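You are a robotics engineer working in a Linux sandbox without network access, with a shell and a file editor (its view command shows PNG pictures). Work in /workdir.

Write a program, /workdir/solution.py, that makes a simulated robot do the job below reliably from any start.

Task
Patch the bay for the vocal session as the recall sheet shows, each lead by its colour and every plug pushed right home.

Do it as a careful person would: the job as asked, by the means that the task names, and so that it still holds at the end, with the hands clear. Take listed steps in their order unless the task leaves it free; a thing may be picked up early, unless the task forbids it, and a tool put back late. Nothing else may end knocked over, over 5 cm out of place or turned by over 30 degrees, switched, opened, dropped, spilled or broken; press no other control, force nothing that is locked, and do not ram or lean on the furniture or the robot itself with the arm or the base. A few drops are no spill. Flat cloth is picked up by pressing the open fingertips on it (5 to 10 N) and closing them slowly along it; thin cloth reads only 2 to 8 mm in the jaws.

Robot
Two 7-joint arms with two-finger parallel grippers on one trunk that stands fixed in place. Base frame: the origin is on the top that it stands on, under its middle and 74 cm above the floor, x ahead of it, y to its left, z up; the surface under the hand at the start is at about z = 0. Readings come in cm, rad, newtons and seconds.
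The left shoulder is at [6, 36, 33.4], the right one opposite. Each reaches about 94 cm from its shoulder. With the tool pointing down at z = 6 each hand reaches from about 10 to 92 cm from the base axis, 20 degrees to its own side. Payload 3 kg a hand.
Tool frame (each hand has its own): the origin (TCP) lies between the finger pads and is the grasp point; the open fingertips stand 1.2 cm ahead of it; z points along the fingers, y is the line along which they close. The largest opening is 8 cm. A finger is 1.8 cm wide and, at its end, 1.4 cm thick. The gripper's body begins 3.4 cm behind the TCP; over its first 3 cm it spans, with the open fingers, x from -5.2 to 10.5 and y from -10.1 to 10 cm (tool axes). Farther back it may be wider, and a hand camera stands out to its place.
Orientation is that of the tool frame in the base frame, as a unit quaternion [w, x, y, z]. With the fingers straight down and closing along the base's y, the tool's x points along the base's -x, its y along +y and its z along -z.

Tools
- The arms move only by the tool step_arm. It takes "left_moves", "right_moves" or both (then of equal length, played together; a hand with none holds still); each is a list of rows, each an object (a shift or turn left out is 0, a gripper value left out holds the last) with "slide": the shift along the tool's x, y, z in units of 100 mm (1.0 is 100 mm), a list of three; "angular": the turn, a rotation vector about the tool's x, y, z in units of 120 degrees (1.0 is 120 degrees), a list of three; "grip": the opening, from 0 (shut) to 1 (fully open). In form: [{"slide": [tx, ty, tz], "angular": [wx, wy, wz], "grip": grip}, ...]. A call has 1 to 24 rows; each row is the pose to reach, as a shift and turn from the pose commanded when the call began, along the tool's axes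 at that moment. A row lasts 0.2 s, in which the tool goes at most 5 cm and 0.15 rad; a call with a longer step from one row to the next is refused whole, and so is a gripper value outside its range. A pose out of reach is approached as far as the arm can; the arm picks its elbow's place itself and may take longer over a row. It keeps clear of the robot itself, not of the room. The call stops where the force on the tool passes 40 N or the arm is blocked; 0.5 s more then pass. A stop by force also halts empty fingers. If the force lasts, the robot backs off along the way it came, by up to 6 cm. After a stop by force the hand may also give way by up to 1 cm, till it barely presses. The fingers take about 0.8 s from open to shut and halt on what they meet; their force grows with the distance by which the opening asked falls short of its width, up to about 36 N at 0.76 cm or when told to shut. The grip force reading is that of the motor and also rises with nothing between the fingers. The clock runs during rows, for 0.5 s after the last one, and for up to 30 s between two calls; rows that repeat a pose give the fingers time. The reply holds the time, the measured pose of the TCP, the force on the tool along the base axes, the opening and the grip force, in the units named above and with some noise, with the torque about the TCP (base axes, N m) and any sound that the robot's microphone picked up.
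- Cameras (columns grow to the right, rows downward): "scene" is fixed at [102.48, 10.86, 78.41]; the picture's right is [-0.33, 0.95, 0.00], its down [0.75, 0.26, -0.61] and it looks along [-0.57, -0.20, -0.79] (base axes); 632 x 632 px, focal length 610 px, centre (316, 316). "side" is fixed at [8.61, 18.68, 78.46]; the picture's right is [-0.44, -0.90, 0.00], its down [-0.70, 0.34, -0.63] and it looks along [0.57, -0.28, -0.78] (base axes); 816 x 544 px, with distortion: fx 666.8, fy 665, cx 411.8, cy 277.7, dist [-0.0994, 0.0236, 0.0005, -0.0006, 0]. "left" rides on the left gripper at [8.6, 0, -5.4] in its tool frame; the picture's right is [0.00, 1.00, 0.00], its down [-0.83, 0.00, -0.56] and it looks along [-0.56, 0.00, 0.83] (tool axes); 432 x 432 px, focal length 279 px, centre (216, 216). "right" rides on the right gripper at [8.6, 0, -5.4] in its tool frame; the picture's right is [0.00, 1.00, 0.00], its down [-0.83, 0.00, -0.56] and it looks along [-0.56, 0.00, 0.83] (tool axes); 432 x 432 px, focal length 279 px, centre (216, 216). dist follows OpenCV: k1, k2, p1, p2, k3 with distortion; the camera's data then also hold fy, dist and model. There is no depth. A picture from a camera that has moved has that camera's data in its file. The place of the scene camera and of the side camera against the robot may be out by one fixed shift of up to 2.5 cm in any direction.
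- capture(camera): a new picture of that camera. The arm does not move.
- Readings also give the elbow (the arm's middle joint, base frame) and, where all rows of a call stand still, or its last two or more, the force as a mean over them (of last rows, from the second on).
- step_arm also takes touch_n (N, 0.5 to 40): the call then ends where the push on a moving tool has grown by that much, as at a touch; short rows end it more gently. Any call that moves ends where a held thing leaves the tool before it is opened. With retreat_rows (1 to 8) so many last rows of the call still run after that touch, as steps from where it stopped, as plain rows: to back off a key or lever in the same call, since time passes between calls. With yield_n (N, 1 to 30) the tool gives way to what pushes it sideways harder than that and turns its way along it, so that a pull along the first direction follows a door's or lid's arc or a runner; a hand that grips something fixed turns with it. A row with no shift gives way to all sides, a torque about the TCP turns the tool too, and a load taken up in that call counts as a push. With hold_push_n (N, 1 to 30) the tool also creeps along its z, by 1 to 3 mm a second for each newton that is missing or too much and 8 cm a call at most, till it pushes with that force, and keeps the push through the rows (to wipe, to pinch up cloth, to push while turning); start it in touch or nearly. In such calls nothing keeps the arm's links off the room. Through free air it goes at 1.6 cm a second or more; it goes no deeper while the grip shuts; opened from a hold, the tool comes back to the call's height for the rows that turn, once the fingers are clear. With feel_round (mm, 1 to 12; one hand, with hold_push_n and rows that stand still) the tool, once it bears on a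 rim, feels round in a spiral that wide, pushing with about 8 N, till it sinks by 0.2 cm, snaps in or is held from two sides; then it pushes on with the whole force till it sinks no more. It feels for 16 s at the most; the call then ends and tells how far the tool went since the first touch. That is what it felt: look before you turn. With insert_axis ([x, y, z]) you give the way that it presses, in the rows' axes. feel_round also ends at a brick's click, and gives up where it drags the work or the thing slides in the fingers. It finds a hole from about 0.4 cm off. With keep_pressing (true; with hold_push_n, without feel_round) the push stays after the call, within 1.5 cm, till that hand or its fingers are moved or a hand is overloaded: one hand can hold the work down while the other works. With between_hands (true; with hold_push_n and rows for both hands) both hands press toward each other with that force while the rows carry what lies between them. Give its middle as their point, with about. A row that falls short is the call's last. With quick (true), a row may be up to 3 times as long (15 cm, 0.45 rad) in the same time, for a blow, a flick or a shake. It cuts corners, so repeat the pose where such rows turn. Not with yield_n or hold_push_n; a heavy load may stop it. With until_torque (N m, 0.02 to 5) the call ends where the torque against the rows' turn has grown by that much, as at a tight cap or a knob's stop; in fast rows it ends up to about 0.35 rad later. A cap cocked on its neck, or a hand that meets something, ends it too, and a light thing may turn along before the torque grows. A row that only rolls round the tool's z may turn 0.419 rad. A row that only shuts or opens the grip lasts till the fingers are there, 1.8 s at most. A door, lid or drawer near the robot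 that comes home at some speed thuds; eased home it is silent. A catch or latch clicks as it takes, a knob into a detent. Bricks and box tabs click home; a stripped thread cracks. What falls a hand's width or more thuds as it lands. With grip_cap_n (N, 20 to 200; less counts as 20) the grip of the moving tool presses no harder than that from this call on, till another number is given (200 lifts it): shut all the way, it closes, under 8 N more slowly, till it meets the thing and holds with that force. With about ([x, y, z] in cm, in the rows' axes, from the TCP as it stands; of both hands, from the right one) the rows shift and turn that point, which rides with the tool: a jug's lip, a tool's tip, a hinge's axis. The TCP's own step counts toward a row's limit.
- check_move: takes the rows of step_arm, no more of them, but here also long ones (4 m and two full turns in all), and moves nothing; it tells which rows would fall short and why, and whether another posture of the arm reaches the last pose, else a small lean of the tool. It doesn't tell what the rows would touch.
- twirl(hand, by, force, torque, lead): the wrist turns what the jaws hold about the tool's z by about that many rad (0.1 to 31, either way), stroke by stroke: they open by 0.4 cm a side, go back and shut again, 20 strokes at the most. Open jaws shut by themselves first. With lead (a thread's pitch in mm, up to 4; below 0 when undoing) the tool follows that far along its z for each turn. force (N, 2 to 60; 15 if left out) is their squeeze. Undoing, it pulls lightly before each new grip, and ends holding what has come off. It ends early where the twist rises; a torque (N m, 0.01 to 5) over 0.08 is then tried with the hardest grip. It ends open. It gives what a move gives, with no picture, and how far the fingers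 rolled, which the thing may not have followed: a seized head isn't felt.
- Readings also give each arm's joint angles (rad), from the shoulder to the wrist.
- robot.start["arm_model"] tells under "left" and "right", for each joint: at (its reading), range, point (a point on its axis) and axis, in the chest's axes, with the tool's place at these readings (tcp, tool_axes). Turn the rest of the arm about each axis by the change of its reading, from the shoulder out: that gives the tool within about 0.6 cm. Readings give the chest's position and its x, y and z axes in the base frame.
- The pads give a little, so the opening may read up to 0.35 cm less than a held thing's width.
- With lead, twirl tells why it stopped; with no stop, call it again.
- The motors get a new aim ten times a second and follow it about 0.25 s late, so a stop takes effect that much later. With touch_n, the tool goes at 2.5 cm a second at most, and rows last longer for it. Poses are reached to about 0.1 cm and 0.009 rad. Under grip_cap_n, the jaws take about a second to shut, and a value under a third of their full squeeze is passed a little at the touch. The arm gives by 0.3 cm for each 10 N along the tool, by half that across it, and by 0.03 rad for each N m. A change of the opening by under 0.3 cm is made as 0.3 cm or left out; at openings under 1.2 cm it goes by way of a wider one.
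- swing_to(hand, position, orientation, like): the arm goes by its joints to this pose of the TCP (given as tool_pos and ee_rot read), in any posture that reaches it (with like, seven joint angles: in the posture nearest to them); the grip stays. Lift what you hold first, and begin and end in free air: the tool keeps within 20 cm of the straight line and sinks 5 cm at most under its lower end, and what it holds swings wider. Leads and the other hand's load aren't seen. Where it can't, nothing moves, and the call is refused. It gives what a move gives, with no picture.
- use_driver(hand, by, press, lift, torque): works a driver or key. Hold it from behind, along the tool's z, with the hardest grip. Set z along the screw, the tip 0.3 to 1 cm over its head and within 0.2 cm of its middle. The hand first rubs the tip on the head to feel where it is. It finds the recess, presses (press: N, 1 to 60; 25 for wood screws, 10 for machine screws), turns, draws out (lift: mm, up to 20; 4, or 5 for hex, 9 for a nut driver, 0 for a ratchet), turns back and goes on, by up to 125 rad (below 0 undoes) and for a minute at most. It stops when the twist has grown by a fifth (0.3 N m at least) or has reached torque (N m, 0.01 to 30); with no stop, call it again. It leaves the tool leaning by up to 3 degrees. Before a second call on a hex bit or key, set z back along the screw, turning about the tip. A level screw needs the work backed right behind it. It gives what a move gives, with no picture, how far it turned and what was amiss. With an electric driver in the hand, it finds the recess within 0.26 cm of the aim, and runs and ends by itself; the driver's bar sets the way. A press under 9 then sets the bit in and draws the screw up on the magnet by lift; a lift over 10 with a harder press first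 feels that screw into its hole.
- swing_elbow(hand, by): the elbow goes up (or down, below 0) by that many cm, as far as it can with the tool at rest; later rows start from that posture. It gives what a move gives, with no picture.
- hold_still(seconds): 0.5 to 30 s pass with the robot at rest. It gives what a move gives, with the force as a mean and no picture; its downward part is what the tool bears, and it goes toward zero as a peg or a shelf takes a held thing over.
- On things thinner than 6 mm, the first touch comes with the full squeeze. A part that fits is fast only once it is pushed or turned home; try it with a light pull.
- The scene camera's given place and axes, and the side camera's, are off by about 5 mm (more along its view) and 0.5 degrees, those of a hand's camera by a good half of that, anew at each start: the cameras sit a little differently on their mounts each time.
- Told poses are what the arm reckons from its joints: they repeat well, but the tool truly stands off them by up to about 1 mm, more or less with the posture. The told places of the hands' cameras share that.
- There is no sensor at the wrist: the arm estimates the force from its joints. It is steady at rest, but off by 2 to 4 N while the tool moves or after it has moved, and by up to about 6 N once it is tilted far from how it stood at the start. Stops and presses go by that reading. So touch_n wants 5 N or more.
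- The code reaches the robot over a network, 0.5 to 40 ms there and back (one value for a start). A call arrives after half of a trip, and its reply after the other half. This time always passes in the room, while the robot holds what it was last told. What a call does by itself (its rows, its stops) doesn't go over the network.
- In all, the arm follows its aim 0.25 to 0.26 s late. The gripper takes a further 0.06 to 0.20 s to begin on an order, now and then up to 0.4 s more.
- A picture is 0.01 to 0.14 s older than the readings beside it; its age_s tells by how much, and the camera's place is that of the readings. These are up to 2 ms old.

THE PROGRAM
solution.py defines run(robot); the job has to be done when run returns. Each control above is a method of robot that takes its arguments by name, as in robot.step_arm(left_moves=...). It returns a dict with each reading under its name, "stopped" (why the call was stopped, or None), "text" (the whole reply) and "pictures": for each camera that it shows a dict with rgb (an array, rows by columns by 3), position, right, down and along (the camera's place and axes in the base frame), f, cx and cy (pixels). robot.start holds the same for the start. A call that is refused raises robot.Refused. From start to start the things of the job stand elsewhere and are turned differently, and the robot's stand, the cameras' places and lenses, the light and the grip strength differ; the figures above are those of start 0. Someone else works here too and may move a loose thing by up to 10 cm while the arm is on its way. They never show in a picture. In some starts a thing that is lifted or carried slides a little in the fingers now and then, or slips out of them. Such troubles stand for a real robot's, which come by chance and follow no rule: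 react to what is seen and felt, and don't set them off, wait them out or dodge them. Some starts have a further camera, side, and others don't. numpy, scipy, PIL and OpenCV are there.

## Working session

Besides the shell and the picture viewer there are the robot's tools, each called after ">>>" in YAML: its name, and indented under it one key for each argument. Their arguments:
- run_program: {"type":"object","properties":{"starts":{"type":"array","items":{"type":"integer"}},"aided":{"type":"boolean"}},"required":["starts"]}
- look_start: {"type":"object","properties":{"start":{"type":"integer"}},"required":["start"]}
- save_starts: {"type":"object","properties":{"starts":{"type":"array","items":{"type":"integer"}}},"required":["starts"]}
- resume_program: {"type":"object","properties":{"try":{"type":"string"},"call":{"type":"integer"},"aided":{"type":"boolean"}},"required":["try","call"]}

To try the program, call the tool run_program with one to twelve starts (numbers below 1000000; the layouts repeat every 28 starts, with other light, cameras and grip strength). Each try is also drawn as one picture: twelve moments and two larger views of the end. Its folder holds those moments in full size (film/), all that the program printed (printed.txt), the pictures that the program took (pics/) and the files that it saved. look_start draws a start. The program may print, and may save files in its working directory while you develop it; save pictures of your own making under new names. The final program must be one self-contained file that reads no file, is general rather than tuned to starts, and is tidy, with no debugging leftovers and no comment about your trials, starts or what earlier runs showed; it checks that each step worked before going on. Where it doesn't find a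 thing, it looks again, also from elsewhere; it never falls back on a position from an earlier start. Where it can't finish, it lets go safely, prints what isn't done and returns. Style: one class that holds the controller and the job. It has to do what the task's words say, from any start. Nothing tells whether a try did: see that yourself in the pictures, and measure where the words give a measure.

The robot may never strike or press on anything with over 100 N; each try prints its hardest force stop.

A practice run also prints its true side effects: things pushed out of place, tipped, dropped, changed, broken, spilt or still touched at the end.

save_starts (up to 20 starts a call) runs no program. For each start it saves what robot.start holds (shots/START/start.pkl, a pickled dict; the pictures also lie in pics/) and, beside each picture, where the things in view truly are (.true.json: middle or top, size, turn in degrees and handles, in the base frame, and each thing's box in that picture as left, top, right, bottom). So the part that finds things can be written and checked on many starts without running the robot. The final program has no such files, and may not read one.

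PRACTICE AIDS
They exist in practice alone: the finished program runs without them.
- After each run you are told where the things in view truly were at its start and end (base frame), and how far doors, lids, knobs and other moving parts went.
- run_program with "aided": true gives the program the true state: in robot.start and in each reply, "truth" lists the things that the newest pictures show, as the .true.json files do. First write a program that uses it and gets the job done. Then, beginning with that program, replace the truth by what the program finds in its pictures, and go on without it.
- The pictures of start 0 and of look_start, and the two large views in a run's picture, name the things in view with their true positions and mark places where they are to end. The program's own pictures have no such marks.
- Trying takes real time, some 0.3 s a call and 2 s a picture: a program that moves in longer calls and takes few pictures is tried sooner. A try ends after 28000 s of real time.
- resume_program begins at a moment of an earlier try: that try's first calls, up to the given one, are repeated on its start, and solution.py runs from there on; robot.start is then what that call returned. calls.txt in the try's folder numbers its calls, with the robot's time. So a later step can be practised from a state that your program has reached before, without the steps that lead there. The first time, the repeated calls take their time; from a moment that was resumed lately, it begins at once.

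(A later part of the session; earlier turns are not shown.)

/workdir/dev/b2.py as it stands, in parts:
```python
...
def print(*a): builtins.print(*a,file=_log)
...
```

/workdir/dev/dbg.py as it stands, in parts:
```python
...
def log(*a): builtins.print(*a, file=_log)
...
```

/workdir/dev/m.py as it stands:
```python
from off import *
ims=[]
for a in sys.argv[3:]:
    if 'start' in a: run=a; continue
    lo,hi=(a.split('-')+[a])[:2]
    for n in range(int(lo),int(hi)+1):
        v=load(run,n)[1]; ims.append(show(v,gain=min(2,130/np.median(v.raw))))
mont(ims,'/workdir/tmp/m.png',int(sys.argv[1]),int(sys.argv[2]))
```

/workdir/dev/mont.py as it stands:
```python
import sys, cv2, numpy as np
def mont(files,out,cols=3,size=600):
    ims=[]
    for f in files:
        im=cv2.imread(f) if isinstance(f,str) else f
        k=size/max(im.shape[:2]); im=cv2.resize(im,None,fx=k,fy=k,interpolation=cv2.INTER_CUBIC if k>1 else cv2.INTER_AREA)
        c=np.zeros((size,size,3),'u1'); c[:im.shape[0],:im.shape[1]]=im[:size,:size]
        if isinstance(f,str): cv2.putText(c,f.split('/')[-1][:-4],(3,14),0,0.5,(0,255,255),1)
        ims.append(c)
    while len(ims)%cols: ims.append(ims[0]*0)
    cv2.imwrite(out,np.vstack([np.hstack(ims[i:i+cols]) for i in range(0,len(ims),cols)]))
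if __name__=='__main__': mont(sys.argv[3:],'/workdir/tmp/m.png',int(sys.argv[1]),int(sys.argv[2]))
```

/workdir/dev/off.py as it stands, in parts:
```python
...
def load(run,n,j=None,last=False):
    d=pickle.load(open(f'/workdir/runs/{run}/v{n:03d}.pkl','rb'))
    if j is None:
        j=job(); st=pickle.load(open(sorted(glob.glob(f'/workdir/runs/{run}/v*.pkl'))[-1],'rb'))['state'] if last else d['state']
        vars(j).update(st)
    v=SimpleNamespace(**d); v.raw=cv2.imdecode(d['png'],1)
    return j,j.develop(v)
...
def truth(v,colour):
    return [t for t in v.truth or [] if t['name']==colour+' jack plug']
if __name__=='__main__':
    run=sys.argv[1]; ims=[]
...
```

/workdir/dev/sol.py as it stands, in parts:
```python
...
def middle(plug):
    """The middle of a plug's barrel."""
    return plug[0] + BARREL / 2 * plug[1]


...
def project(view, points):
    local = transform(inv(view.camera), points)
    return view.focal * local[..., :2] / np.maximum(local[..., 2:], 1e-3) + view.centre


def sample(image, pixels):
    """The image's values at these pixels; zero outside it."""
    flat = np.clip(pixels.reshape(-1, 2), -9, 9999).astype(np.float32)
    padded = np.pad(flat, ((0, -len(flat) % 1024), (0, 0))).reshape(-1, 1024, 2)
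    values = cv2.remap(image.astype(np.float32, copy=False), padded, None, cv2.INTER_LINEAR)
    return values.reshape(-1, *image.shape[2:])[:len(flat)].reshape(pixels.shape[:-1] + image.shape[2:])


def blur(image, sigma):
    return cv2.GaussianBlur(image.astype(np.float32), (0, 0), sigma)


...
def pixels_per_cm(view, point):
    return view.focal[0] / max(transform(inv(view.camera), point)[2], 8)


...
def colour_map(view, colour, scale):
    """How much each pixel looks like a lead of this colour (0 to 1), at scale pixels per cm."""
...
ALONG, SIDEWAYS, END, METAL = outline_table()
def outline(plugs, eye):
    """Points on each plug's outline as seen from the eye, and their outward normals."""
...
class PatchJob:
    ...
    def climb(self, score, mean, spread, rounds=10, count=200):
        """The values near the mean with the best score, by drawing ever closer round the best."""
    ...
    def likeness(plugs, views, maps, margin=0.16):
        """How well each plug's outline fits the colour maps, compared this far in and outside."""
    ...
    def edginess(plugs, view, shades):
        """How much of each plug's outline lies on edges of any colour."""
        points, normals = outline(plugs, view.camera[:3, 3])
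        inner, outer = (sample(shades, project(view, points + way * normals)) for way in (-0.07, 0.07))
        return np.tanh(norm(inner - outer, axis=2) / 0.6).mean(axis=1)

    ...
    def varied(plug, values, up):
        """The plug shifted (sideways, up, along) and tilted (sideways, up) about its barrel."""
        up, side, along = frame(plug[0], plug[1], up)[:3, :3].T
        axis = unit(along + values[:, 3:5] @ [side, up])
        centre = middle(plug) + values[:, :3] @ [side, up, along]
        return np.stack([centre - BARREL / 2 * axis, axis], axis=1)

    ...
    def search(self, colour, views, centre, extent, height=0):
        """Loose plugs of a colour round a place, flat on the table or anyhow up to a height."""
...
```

View /workdir/tmp/m.png

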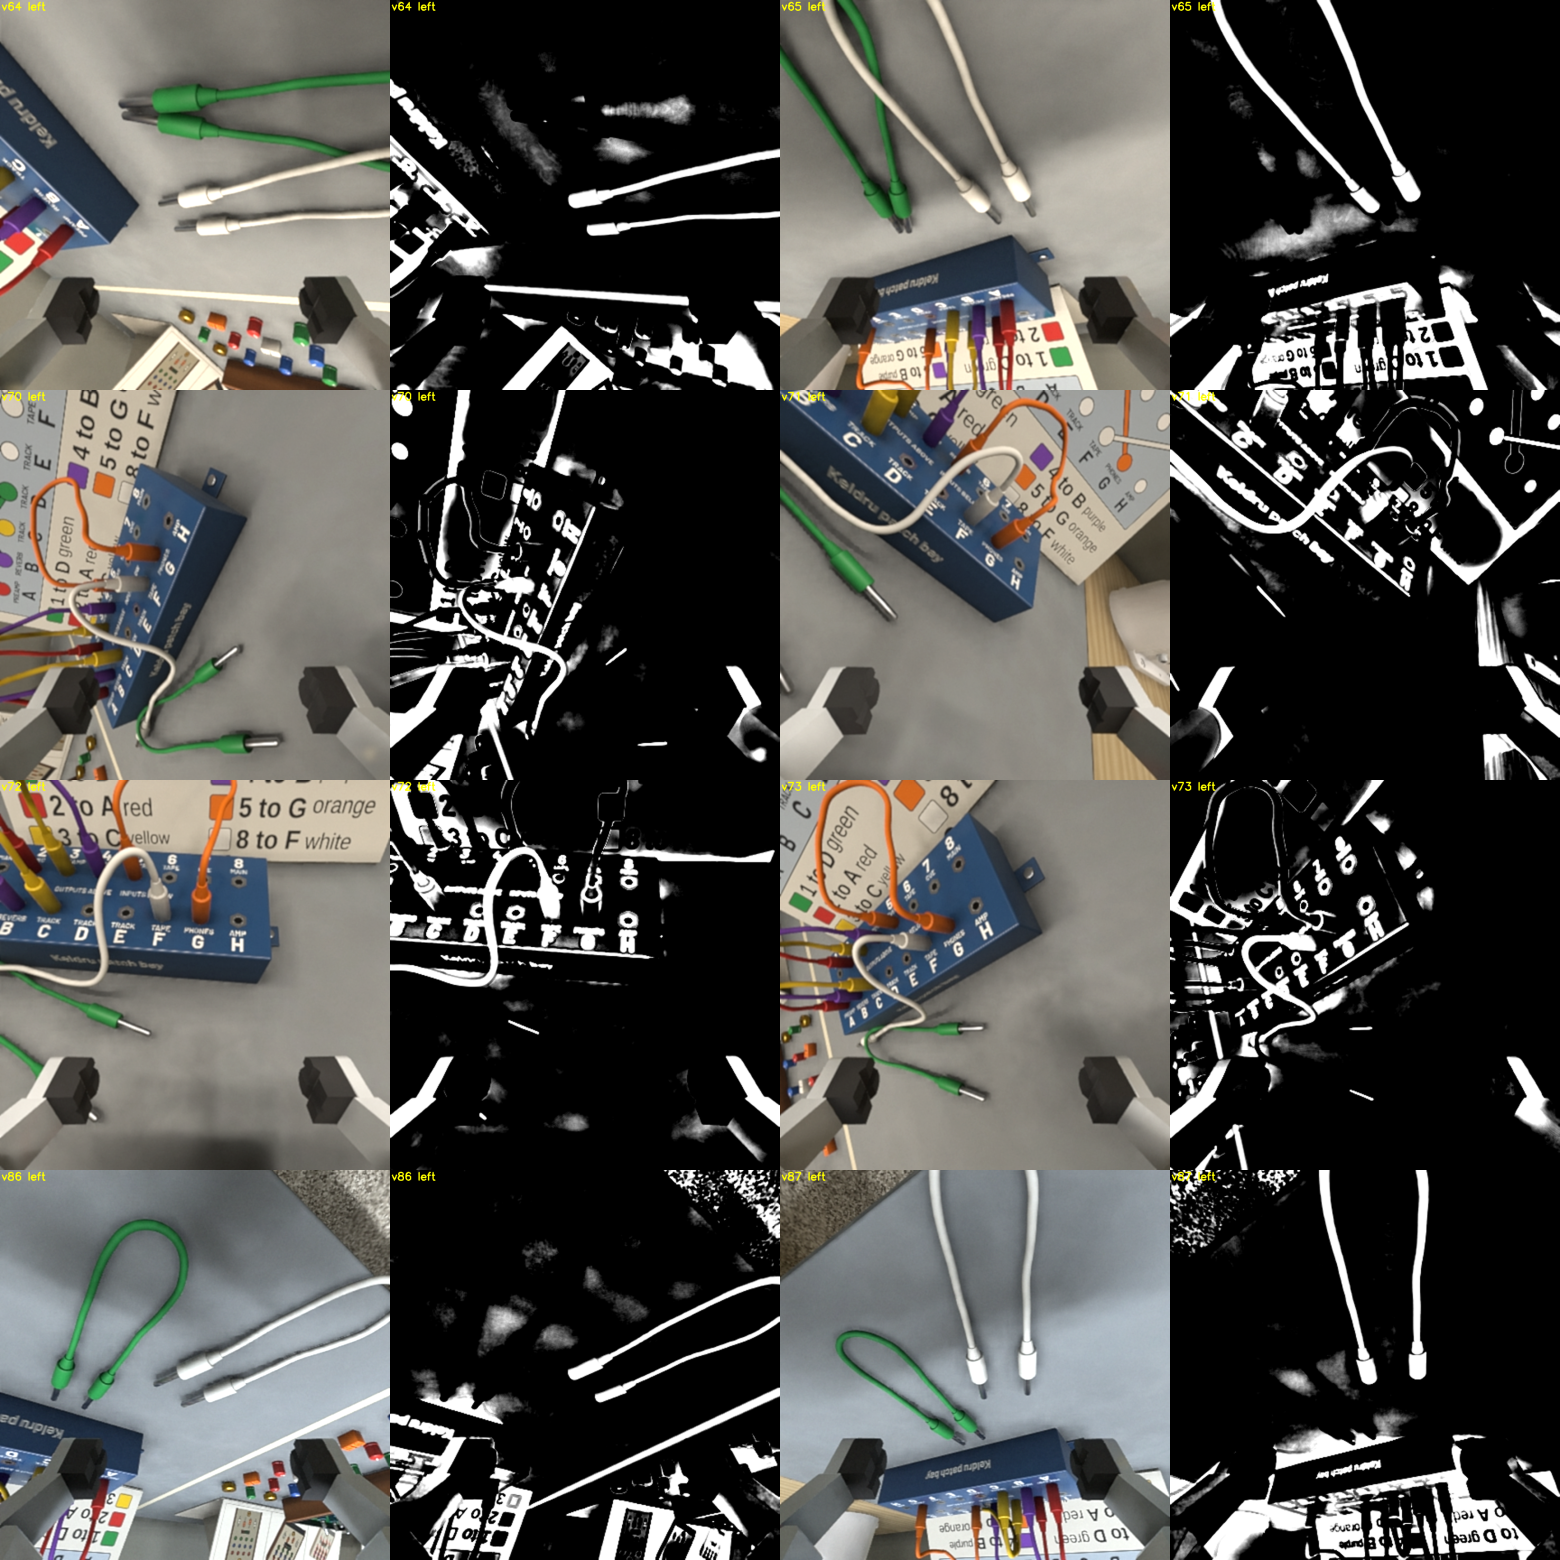

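```bash
cd /workdir/dev; grep -m2 "search" ../runs/018_start13/log.txt | cut -c1-200; cat > q4.py <<'E'
from off import *
import re
from multiprocessing import Pool
def cands(run):
    out=[]; cur=[]
    for l in open(f'/workdir/runs/{run}/log.txt'):
        m=re.match(r'   search \((\w+),\(v(\d+),v(\d+)\).*-> (.*)',l)
        if m: cur.append((m[1],int(m[2]),int(m[3]),eval(m[4][:-1]+',)') if m[4]!='()' else ()))
        if l.startswith('< find'): out.append(cur); cur=[]
    return out
def tp(t):
    ti=np.radians(t['tilt']); return np.array(t['centre']),t['tilt']
def one(run):
    rows=[]
    for f in cands(run):
        if not f: continue
        c=f[0][0]
        if c!='white' and len(f)==1 and f[0][1]%3: continue
        allc=[(np.array(p),fit,a,b) for _,a,b,r in f for p,fit in r if fit>0.5]
        kept=[]
        for x in sorted(allc,key=lambda x:-x[1]):
            if all(norm(middle(x[0])-middle(y[0]))>1.2 for y in kept): kept.append(x)
        for p,fit,a,b in kept[:4]:
            j,va=load(run,a); vs=[va,load(run,b,j)[1]]
            sh=[np.log(blur(v.raw,0.8)+10) for v in vs]; maps=[colour_map(v,c,pixels_per_cm(v,p[0]))*v.clear for v in vs]
            E=lambda P:np.mean([j.edginess(P,v,s) for v,s in zip(vs,sh)],axis=0)
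            up=X+Y+1e-3*Z; w=0.2 if c=='white' else 0.5
            sc=lambda val:(1-w)*E(j.varied(p,val,up))+w*j.likeness(j.varied(p,val,up),vs,maps)
            val,_=j.climb(sc,np.zeros(5),[.15,.15,.2,.1,.1]); q=j.varied(p,val[None],up)
            sft=[]
            for v,s in zip(vs,sh):
                pts,nr=outline(q,v.camera[:3,3]); i,o=(sample(s,project(v,pts+k*nr)) for k in(-.07,.07)); e=np.tanh(norm(i-o,axis=2)/.6)[0]
                sft.append(e[METAL==1].mean())
            T=[tp(t) for t in truth(vs[1],c)]; d=[norm(t[0]-(q[0,0]+.4*q[0,1])) for t in T]
            tilt=lambda p:np.degrees(np.arccos(p[1,2]))
            rows.append((run,a,c,fit,E(q)[0],np.mean(sft),min(d) if d else -1,T[np.argmin(d)][1] if d else -1,tilt(p),tilt(q[0]),middle(p),middle(q[0])))
    return rows
if __name__=='__main__':
    rows=sum(Pool(2).map(one,[d.split('/')[-1] for d in sorted(glob.glob('/workdir/runs/018_*'))]),[])
    pickle.dump(rows,open('/workdir/tmp/rows.pkl','wb'))
E
export OMP_NUM_THREADS=1; time python3 q4.py; cat > q5.py <<'E'
import pickle,numpy as np
np.set_printoptions(precision=2,suppress=True,linewidth=200)
R=pickle.load(open('/workdir/tmp/rows.pkl','rb'))
P=lambda x:np.percentile(x,[0,5,50,95,100])
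t=[r for r in R if 0<=r[6]<1]; f=[r for r in R if r[6]>=1]
for n,s in(('true',t),('false',f)): print(n,len(s),'fit',P([r[3] for r in s]),'edge',P([r[4] for r in s]),'shaft',P([r[5] for r in s]))
for n,s in(('lying',[r for r in t if r[7]>80]),('stand',[r for r in t if r[7]<=80])): print(n,'tilt err',P([r[8]-r[7] for r in s]),P([r[9]-r[7] for r in s]))
seen=set()
for r in R:
    k=(r[0],tuple((r[10]/2).round()))
    if r[2]=='white' and k not in seen: seen.add(k); print(r[0][9:],r[1],'%.2f %.2f %.2f t%.0f>%.0f'%(*r[3:6],*r[8:10]),'%.0f %.0f %.2f>%.2f'%(*r[10],r[11][2]),end=' | ')
E
python3 q5.py
```

```text
   search (red,(v11),[52.0,-7.05,0.07],22) -> (([[39.9,-5.78,0.69],[-0.2,0.98,0.0]],0.97),([[36.97,-6.49,0.69],[-0.26,0.96,0.0]],0.93),([[33.15,5.25,0.69],[0.32,-0.95,0.0]],0.39),([[33.84,2.02,0.69],[
   search (orange,(v11),[52.0,-7.05,0.07],22) -> (([[44.4,-10.44,0.69],[-0.16,0.99,0.0]],0.86),([[48.31,-9.8,0.69],[-0.15,0.99,0.0]],0.85),([[44.17,-6.38,0.69],[-0.08,-1.0,0.0]],0.44),([[48.15,-5.75,0
true 76 fit [0.52 0.58 0.95 1.   1.  ] edge [0.41 0.43 0.58 0.74 0.82] shaft [0.12 0.26 0.42 0.65 0.7 ]
false 42 fit [0.51 0.51 0.57 0.63 0.8 ] edge [0.34 0.35 0.46 0.61 0.61] shaft [0.06 0.11 0.39 0.61 0.64]
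lying tilt err [-2.87 -1.38  0.57  2.87  4.01] [-1.57 -1.15 -0.14  0.42  0.69]
stand tilt err [-5.   -0.64  0.95 64.88 85.41] [-0.35 -0.09  0.62 50.34 79.33]
1 57 0.87 0.65 0.45 t80>89 68 -8 0.72>0.70 | 1 57 0.83 0.71 0.61 t79>89 63 -8 0.76>0.70 | 1 62 0.88 0.73 0.33 t23>23 53 -14 4.22>4.11 | 12 60 0.86 0.66 0.49 t80>87 64 -5 0.87>0.79 | 12 60 0.79 0.63 0.53 t81>87 65 -6 0.75>0.73 | 12 59 0.62 0.51 0.34 t72>69 64 -4 2.40>2.38 | 12 64 0.83 0.65 0.52 t83>88 68 -7 0.93>0.82 | 12 69 0.91 0.67 0.36 t18>17 43 -15 4.34>4.30 | 13 65 0.86 0.60 0.45 t83>89 69 -9 0.91>0.80 | 13 64 0.79 0.64 0.55 t80>84 66 -8 0.98>0.89 | 13 70 0.58 0.38 0.28 t110>112 41 -24 5.03>4.92 | 13 70 0.57 0.31 0.07 t99>105 35 -22 6.80>6.82 | 13 70 0.56 0.34 0.23 t78>91 41 -18 4.81>4.73 | 13 70 0.55 0.40 0.35 t74>72 37 -25 4.98>4.96 | 13 85 0.51 0.38 0.38 t101>100 41 -18 5.07>5.20 | 13 95 0.57 0.42 0.44 t81>86 37 -26 4.63>4.64 | 13 95 0.56 0.36 0.28 t73>75 37 -25 5.30>5.29 | 13 120 0.52 0.59 0.59 t73>103 52 -15 2.27>2.14 | 13 146 0.58 0.38 0.27 t110>110 41 -24 4.96>4.93 | 13 146 0.56 0.37 0.29 t74>75 37 -25 5.26>5.33 | 13 157 0.51 0.46 0.59 t62>65 40 -20 8.22>7.80 | 13 162 0.51 0.46 0.46 t0>5 56 -24 9.67>9.96 | 13 212 0.53 0.51 0.38 t23>24 56 -25 6.12>6.24 | 19 60 0.83 0.64 0.45 t82>88 64 -2 0.90>0.77 | 19 60 0.76 0.63 0.47 t82>88 66 -3 0.76>0.76 | 19 64 0.81 0.64 0.48 t82>88 69 -3 0.93>0.83 | 19 69 0.93 0.74 0.42 t14>15 42 -15 4.29>4.28 | 22 87 0.86 0.60 0.44 t80>88 63 -1 1.03>0.89 | 22 87 0.72 0.61 0.49 t83>89 67 -3 0.94>0.86 | 22 86 0.55 0.40 0.19 t112>111 58 -9 2.72>2.54 | 22 106 0.65 0.75 0.49 t48>66 42 -14 4.41>4.79 | 22 128 0.66 0.29 0.24 t89>96 81 9 0.18>0.34 | 22 227 0.65 0.30 0.13 t94>95 81 9 0.19>0.25 | 23 63 0.71 0.58 0.53 t89>88 64 -4 0.98>0.84 | 23 63 0.67 0.57 0.46 t86>88 70 -6 0.90>0.84 | 23 68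 0.87 0.67 0.42 t11>12 43 -15 4.39>4.39 | 26 101 0.77 0.58 0.43 t83>88 62 -2 0.83>0.78 | 26 101 0.72 0.60 0.47 t84>88 66 -3 0.88>0.75 | 26 100 0.56 0.42 0.54 t103>100 59 2 3.04>2.78 | 26 106 0.60 0.57 0.45 t100>101 53 -23 7.30>7.25 | 26 108 0.58 0.32 0.11 t103>104 41 -24 4.98>5.05 | 26 106 0.57 0.42 0.16 t63>64 55 -26 5.74>5.75 | 26 106 0.54 0.39 0.25 t89>66 41 -18 4.87>5.06 | 26 118 0.51 0.45 0.54 t83>78 48 -24 7.09>7.12 | 26 120 0.51 0.32 0.20 t100>97 41 -18 5.26>5.19 | 26 132 0.88 0.70 0.38 t49>44 53 -13 3.47>3.29 | 26 148 0.53 0.52 0.43 t95>96 43 -25 5.39>5.42 | 26 145 0.52 0.49 0.43 t92>98 47 -18 7.50>7.68 | 26 146 0.51 0.47 0.48 t106>115 50 -19 5.40>5.63 | 26 150 0.54 0.22 0.03 t68>58 31 -34 1.70>1.56 | 26 164 0.69 0.72 0.65 t107>95 43 -15 1.00>0.86 | 26 282 0.72 0.73 0.59 t96>89 44 -15 0.94>0.76 | 3 62 0.73 0.77 0.67 t83>88 63 -9 0.67>0.81 | 3 63 0.73 0.70 0.54 t81>88 65 -9 0.86>0.76 | 3 62 0.57 0.52 0.33 t61>64 63 -9 2.18>2.40 | 3 67 0.84 0.70 0.51 t84>89 60 -8 0.90>0.81 | 3 72 0.94 0.72 0.37 t18>19 43 -20 4.22>4.18 | 3 72 0.55 0.30 0.02 t103>116 56 -18 2.50>2.34 | 3 72 0.51 0.48 0.38 t54>61 43 -25 8.93>9.00 | 4 58 0.73 0.55 0.31 t91>89 74 -23 0.79>0.69 | 4 58 0.70 0.53 0.30 t87>88 78 -25 0.73>0.69 | 4 74 0.72 0.55 0.30 t88>88 74 -15 0.95>0.80 | 4 74 0.63 0.43 0.24 t76>75 79 -16 1.46>1.45 | 4 79 0.94 0.74 0.42 t18>18 43 -20 4.28>4.21 | 5 62 0.84 0.66 0.49 t83>88 65 -5 0.86>0.76 | 5 62 0.74 0.65 0.54 t81>89 63 -5 0.66>0.75 | 5 61 0.54 0.47 0.24 t61>64 63 -4 2.62>2.79 | 5 66 0.81 0.67 0.58 t83>89 61 -4 0.85>0.76 | 5 71 0.83 0.66 0.29 t22>23 52 -14 4.22>4.16 | 5 71 0.59 0.42 0.39 t82>83 37 -26 4.87>4.80 | 5 71 0.54 0.56 0.48 t125>122 53 -15 5.30>5.25 | 5 71 0.53 0.39 0.34 t69>72 38 -24 5.64>5.51 | 7 54 0.93 0.78 0.70 t82>95 62 -8 1.10>0.81 | 7 54 0.86 0.72 0.62 t81>87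 64 -9 0.86>0.76 | 7 53 0.59 0.56 0.42 t140>144 62 -7 2.62>2.35 | 7 63 0.89 0.74 0.61 t91>94 62 -8 0.93>0.88 | 7 66 0.75 0.74 0.76 t95>96 50 -8 1.07>0.93 | 7 66 0.72 0.69 0.62 t87>88 54 -7 0.91>0.77 | 7 71 0.80 0.76 0.60 t60>62 44 -17 7.32>7.29 | 8 54 0.83 0.61 0.42 t81>88 70 -7 0.91>0.82 | 8 53 0.76 0.60 0.48 t87>89 66 -7 0.91>0.74 | 8 59 0.92 0.75 0.47 t11>14 42 -15 4.33>4.33 | 8 59 0.53 0.45 0.25 t88>85 42 -15 3.45>3.52 | 8 59 0.51 0.50 0.40 t11>12 52 -23 8.71>8.72 | 
real	0m19.220s
user	0m34.639s
sys	0m0.492s
```

```bash
cd /workdir/dev; python3 m.py 4 390 018_start13 68 75 76 84 85 86 018_start26 106 107 164 165 018_start22 105 106 120 121 018_start7 71 72
```

```text
(no output)
```

View /workdir/tmp/m.png

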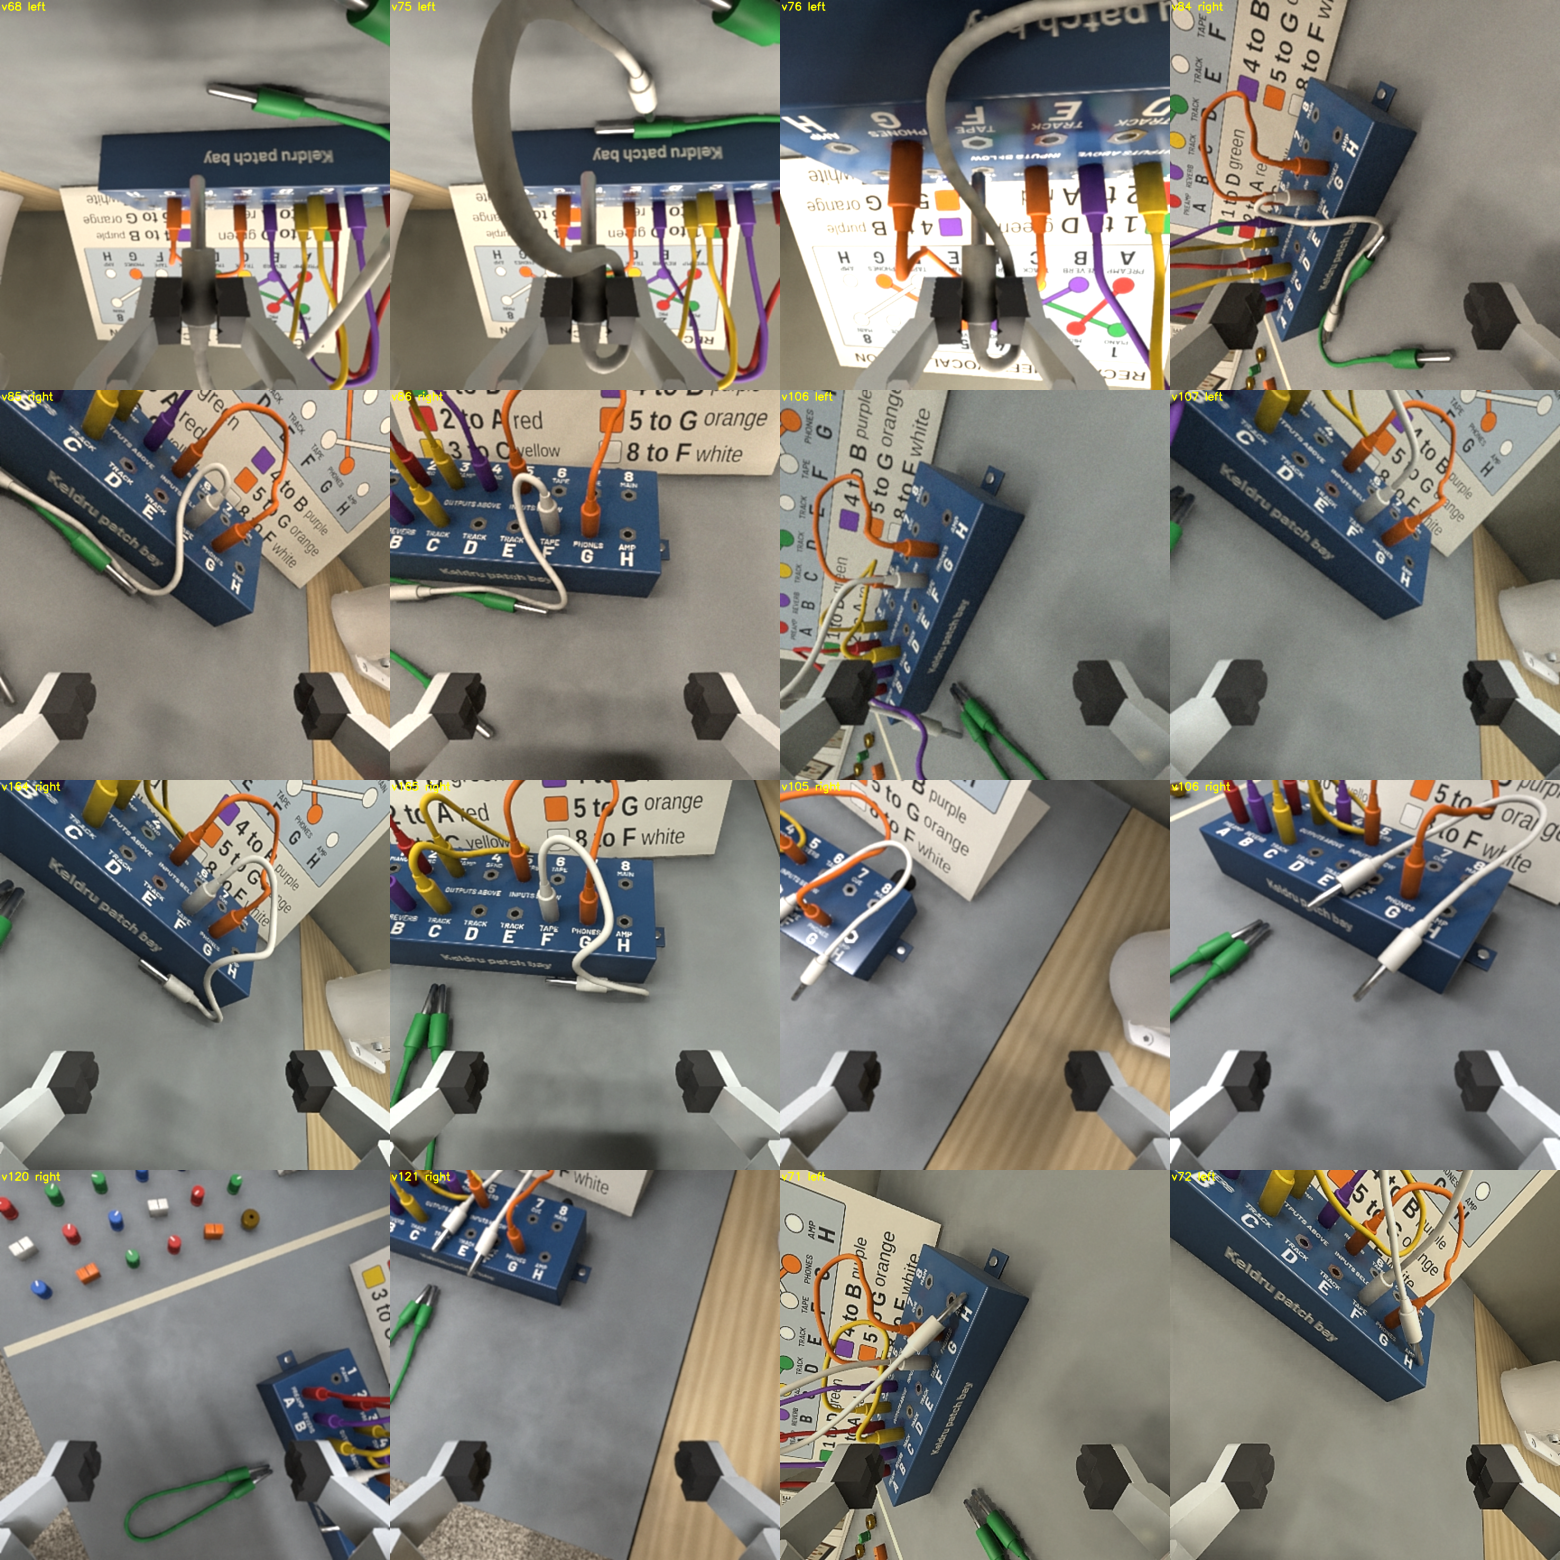

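```bash
cd /workdir/dev; python3 - <<'E'
import re
for s in (12,23):
    L=open(f'/workdir/runs/018_start{s}/log.txt').read().split('\n')
    for i,l in enumerate(L):
        if l.startswith('< held') and ' sw ' in ''.join(L[i-3:i]):
            m=[x for x in L[i-14:i] if re.match(r'.{3}#',x)]
            k=max(j for j,x in enumerate(m) if ' st ' in x)
            f=lambda x:x.split()[2]+re.search(r'\(.*?\)',x)[0]+x[x.rfind('['):].replace(' ','')
            if float(re.search(r',([\d.]+)\)',m[k])[1])<15: print(f(m[k]),'->',f(m[-1]),len(m)-k-1)
E
grep -h -B6 "release failed" ../runs/018_start{12,4}/log.txt | grep "#" | cut -c1-120; grep -B4 -m1 "no free way" ../runs/018_start22/log.txt | grep "#"| cut -c1-120
```

```text
r(71.97,-6.98,12.63)[0.6,1.0,-0.1,1.2,-0.7,1.4,-1.0] -> r(57.63,-10.93,11.75)[-0.1,1.0,0.6,1.4,-0.2,1.7,-2.7] 2
r(35.88,-5.87,12.62)[0.7,0.4,0.3,2.1,-0.4,1.4,-0.2] -> r(60.95,-11.02,11.82)[0.0,1.0,0.5,1.2,-0.1,1.7,-2.6] 2
l(27.17,-6.97,12.60)[0.5,0.2,0.5,2.5,1.6,0.6,0.6] -> l(59.74,-6.06,11.62)[0.1,0.7,0.6,1.9,0.9,0.4,-1.9] 2
l(50.32,-6.96,12.66)[0.4,0.5,0.3,2.1,1.5,0.4,0.9] -> l(44.29,-6.03,11.64)[0.5,0.4,0.3,2.2,1.6,0.4,-2.4] 2
l(64.29,-4.13,12.57)[0.5,0.7,-0.0,1.6,0.9,1.0,1.1] -> l(47.44,-6.10,11.67)[0.3,0.5,0.5,2.2,1.4,0.4,-2.3] 2
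l(54.79,-6.97,12.62)[0.4,0.5,0.3,2.0,1.5,0.4,1.0] -> l(53.47,-6.02,11.67)[0.2,0.6,0.6,2.1,1.3,0.3,-2.2] 1
r(64.59,-7.17,12.41)[0.7,0.8,-0.0,1.5,-0.8,1.3,-0.8] -> r(57.92,-10.98,11.59)[-0.1,1.0,0.6,1.3,-0.2,1.7,-2.7] 2
r(37.87,-1.04,12.50)[0.8,0.5,0.3,2.0,-0.5,1.4,-0.3] -> r(60.64,-11.20,11.60)[-0.0,1.0,0.6,1.2,-0.1,1.7,-2.6] 2
l(26.62,-7.01,12.44)[0.8,0.2,0.3,2.5,2.2,0.4,0.5] -> l(59.85,-6.06,11.66)[-0.1,0.8,0.8,1.9,0.6,0.3,-1.7] 2
l(49.55,-5.54,12.42)[0.4,0.4,0.4,2.1,2.0,0.3,0.7] -> l(44.34,-6.11,11.75)[-0.4,0.8,1.0,2.4,-0.2,-0.1,-1.0] 3
l(63.94,-3.25,12.47)[0.4,0.8,0.0,1.5,0.9,1.1,1.0] -> l(47.50,-6.14,11.77)[-0.4,0.8,1.1,2.3,0.3,0.1,-1.5] 3
l(54.91,-3.40,12.43)[0.3,0.5,0.4,2.1,1.8,0.3,0.8] -> l(53.69,-6.04,11.63)[-0.3,0.9,1.0,2.2,0.2,0.1,-1.5] 2
   #153 st r (61.02,-23.03,10.78) F3 w1.27   | t252 [-0.2, 0.9, 0.5, 1.4, -0.2, 1.7, -2.8]
 * #154 st r (60.95,-23.10,6.50) F5 w1.27 sank (-0.10,-0.06,-2.76) heard=snap | t259 [-0.1, 1.1, 0.5, 1.3, -0.2, 1.8, -2
   #155 st r (60.95,-23.11,6.50) F4 w1.97   | t260 [-0.1, 1.1, 0.5, 1.3, -0.2, 1.8, -2.8]
   #156 st r (66.85,-22.99,9.83) F3 w1.97   | t261 [0.1, 1.4, 0.4, 0.4, -0.2, 2.2, -2.9]
   #113 st l (32.00,44.02,45.04) F2 w2.61   | t192 [-0.2, -0.9, -0.0, 2.5, -0.0, 1.5, -0.3]
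   #114 sw r (41.25,-5.14,27.15) F2 w7.96   | t193 [0.6, 0.5, 0.2, 1.6, -0.2, 2.0, -0.3]
   #115 sw r (32.03,-43.98,45.00) F1 w7.96   | t196 [-0.2, -0.9, -0.0, 2.5, -0.0, 1.5, -0.3]
```

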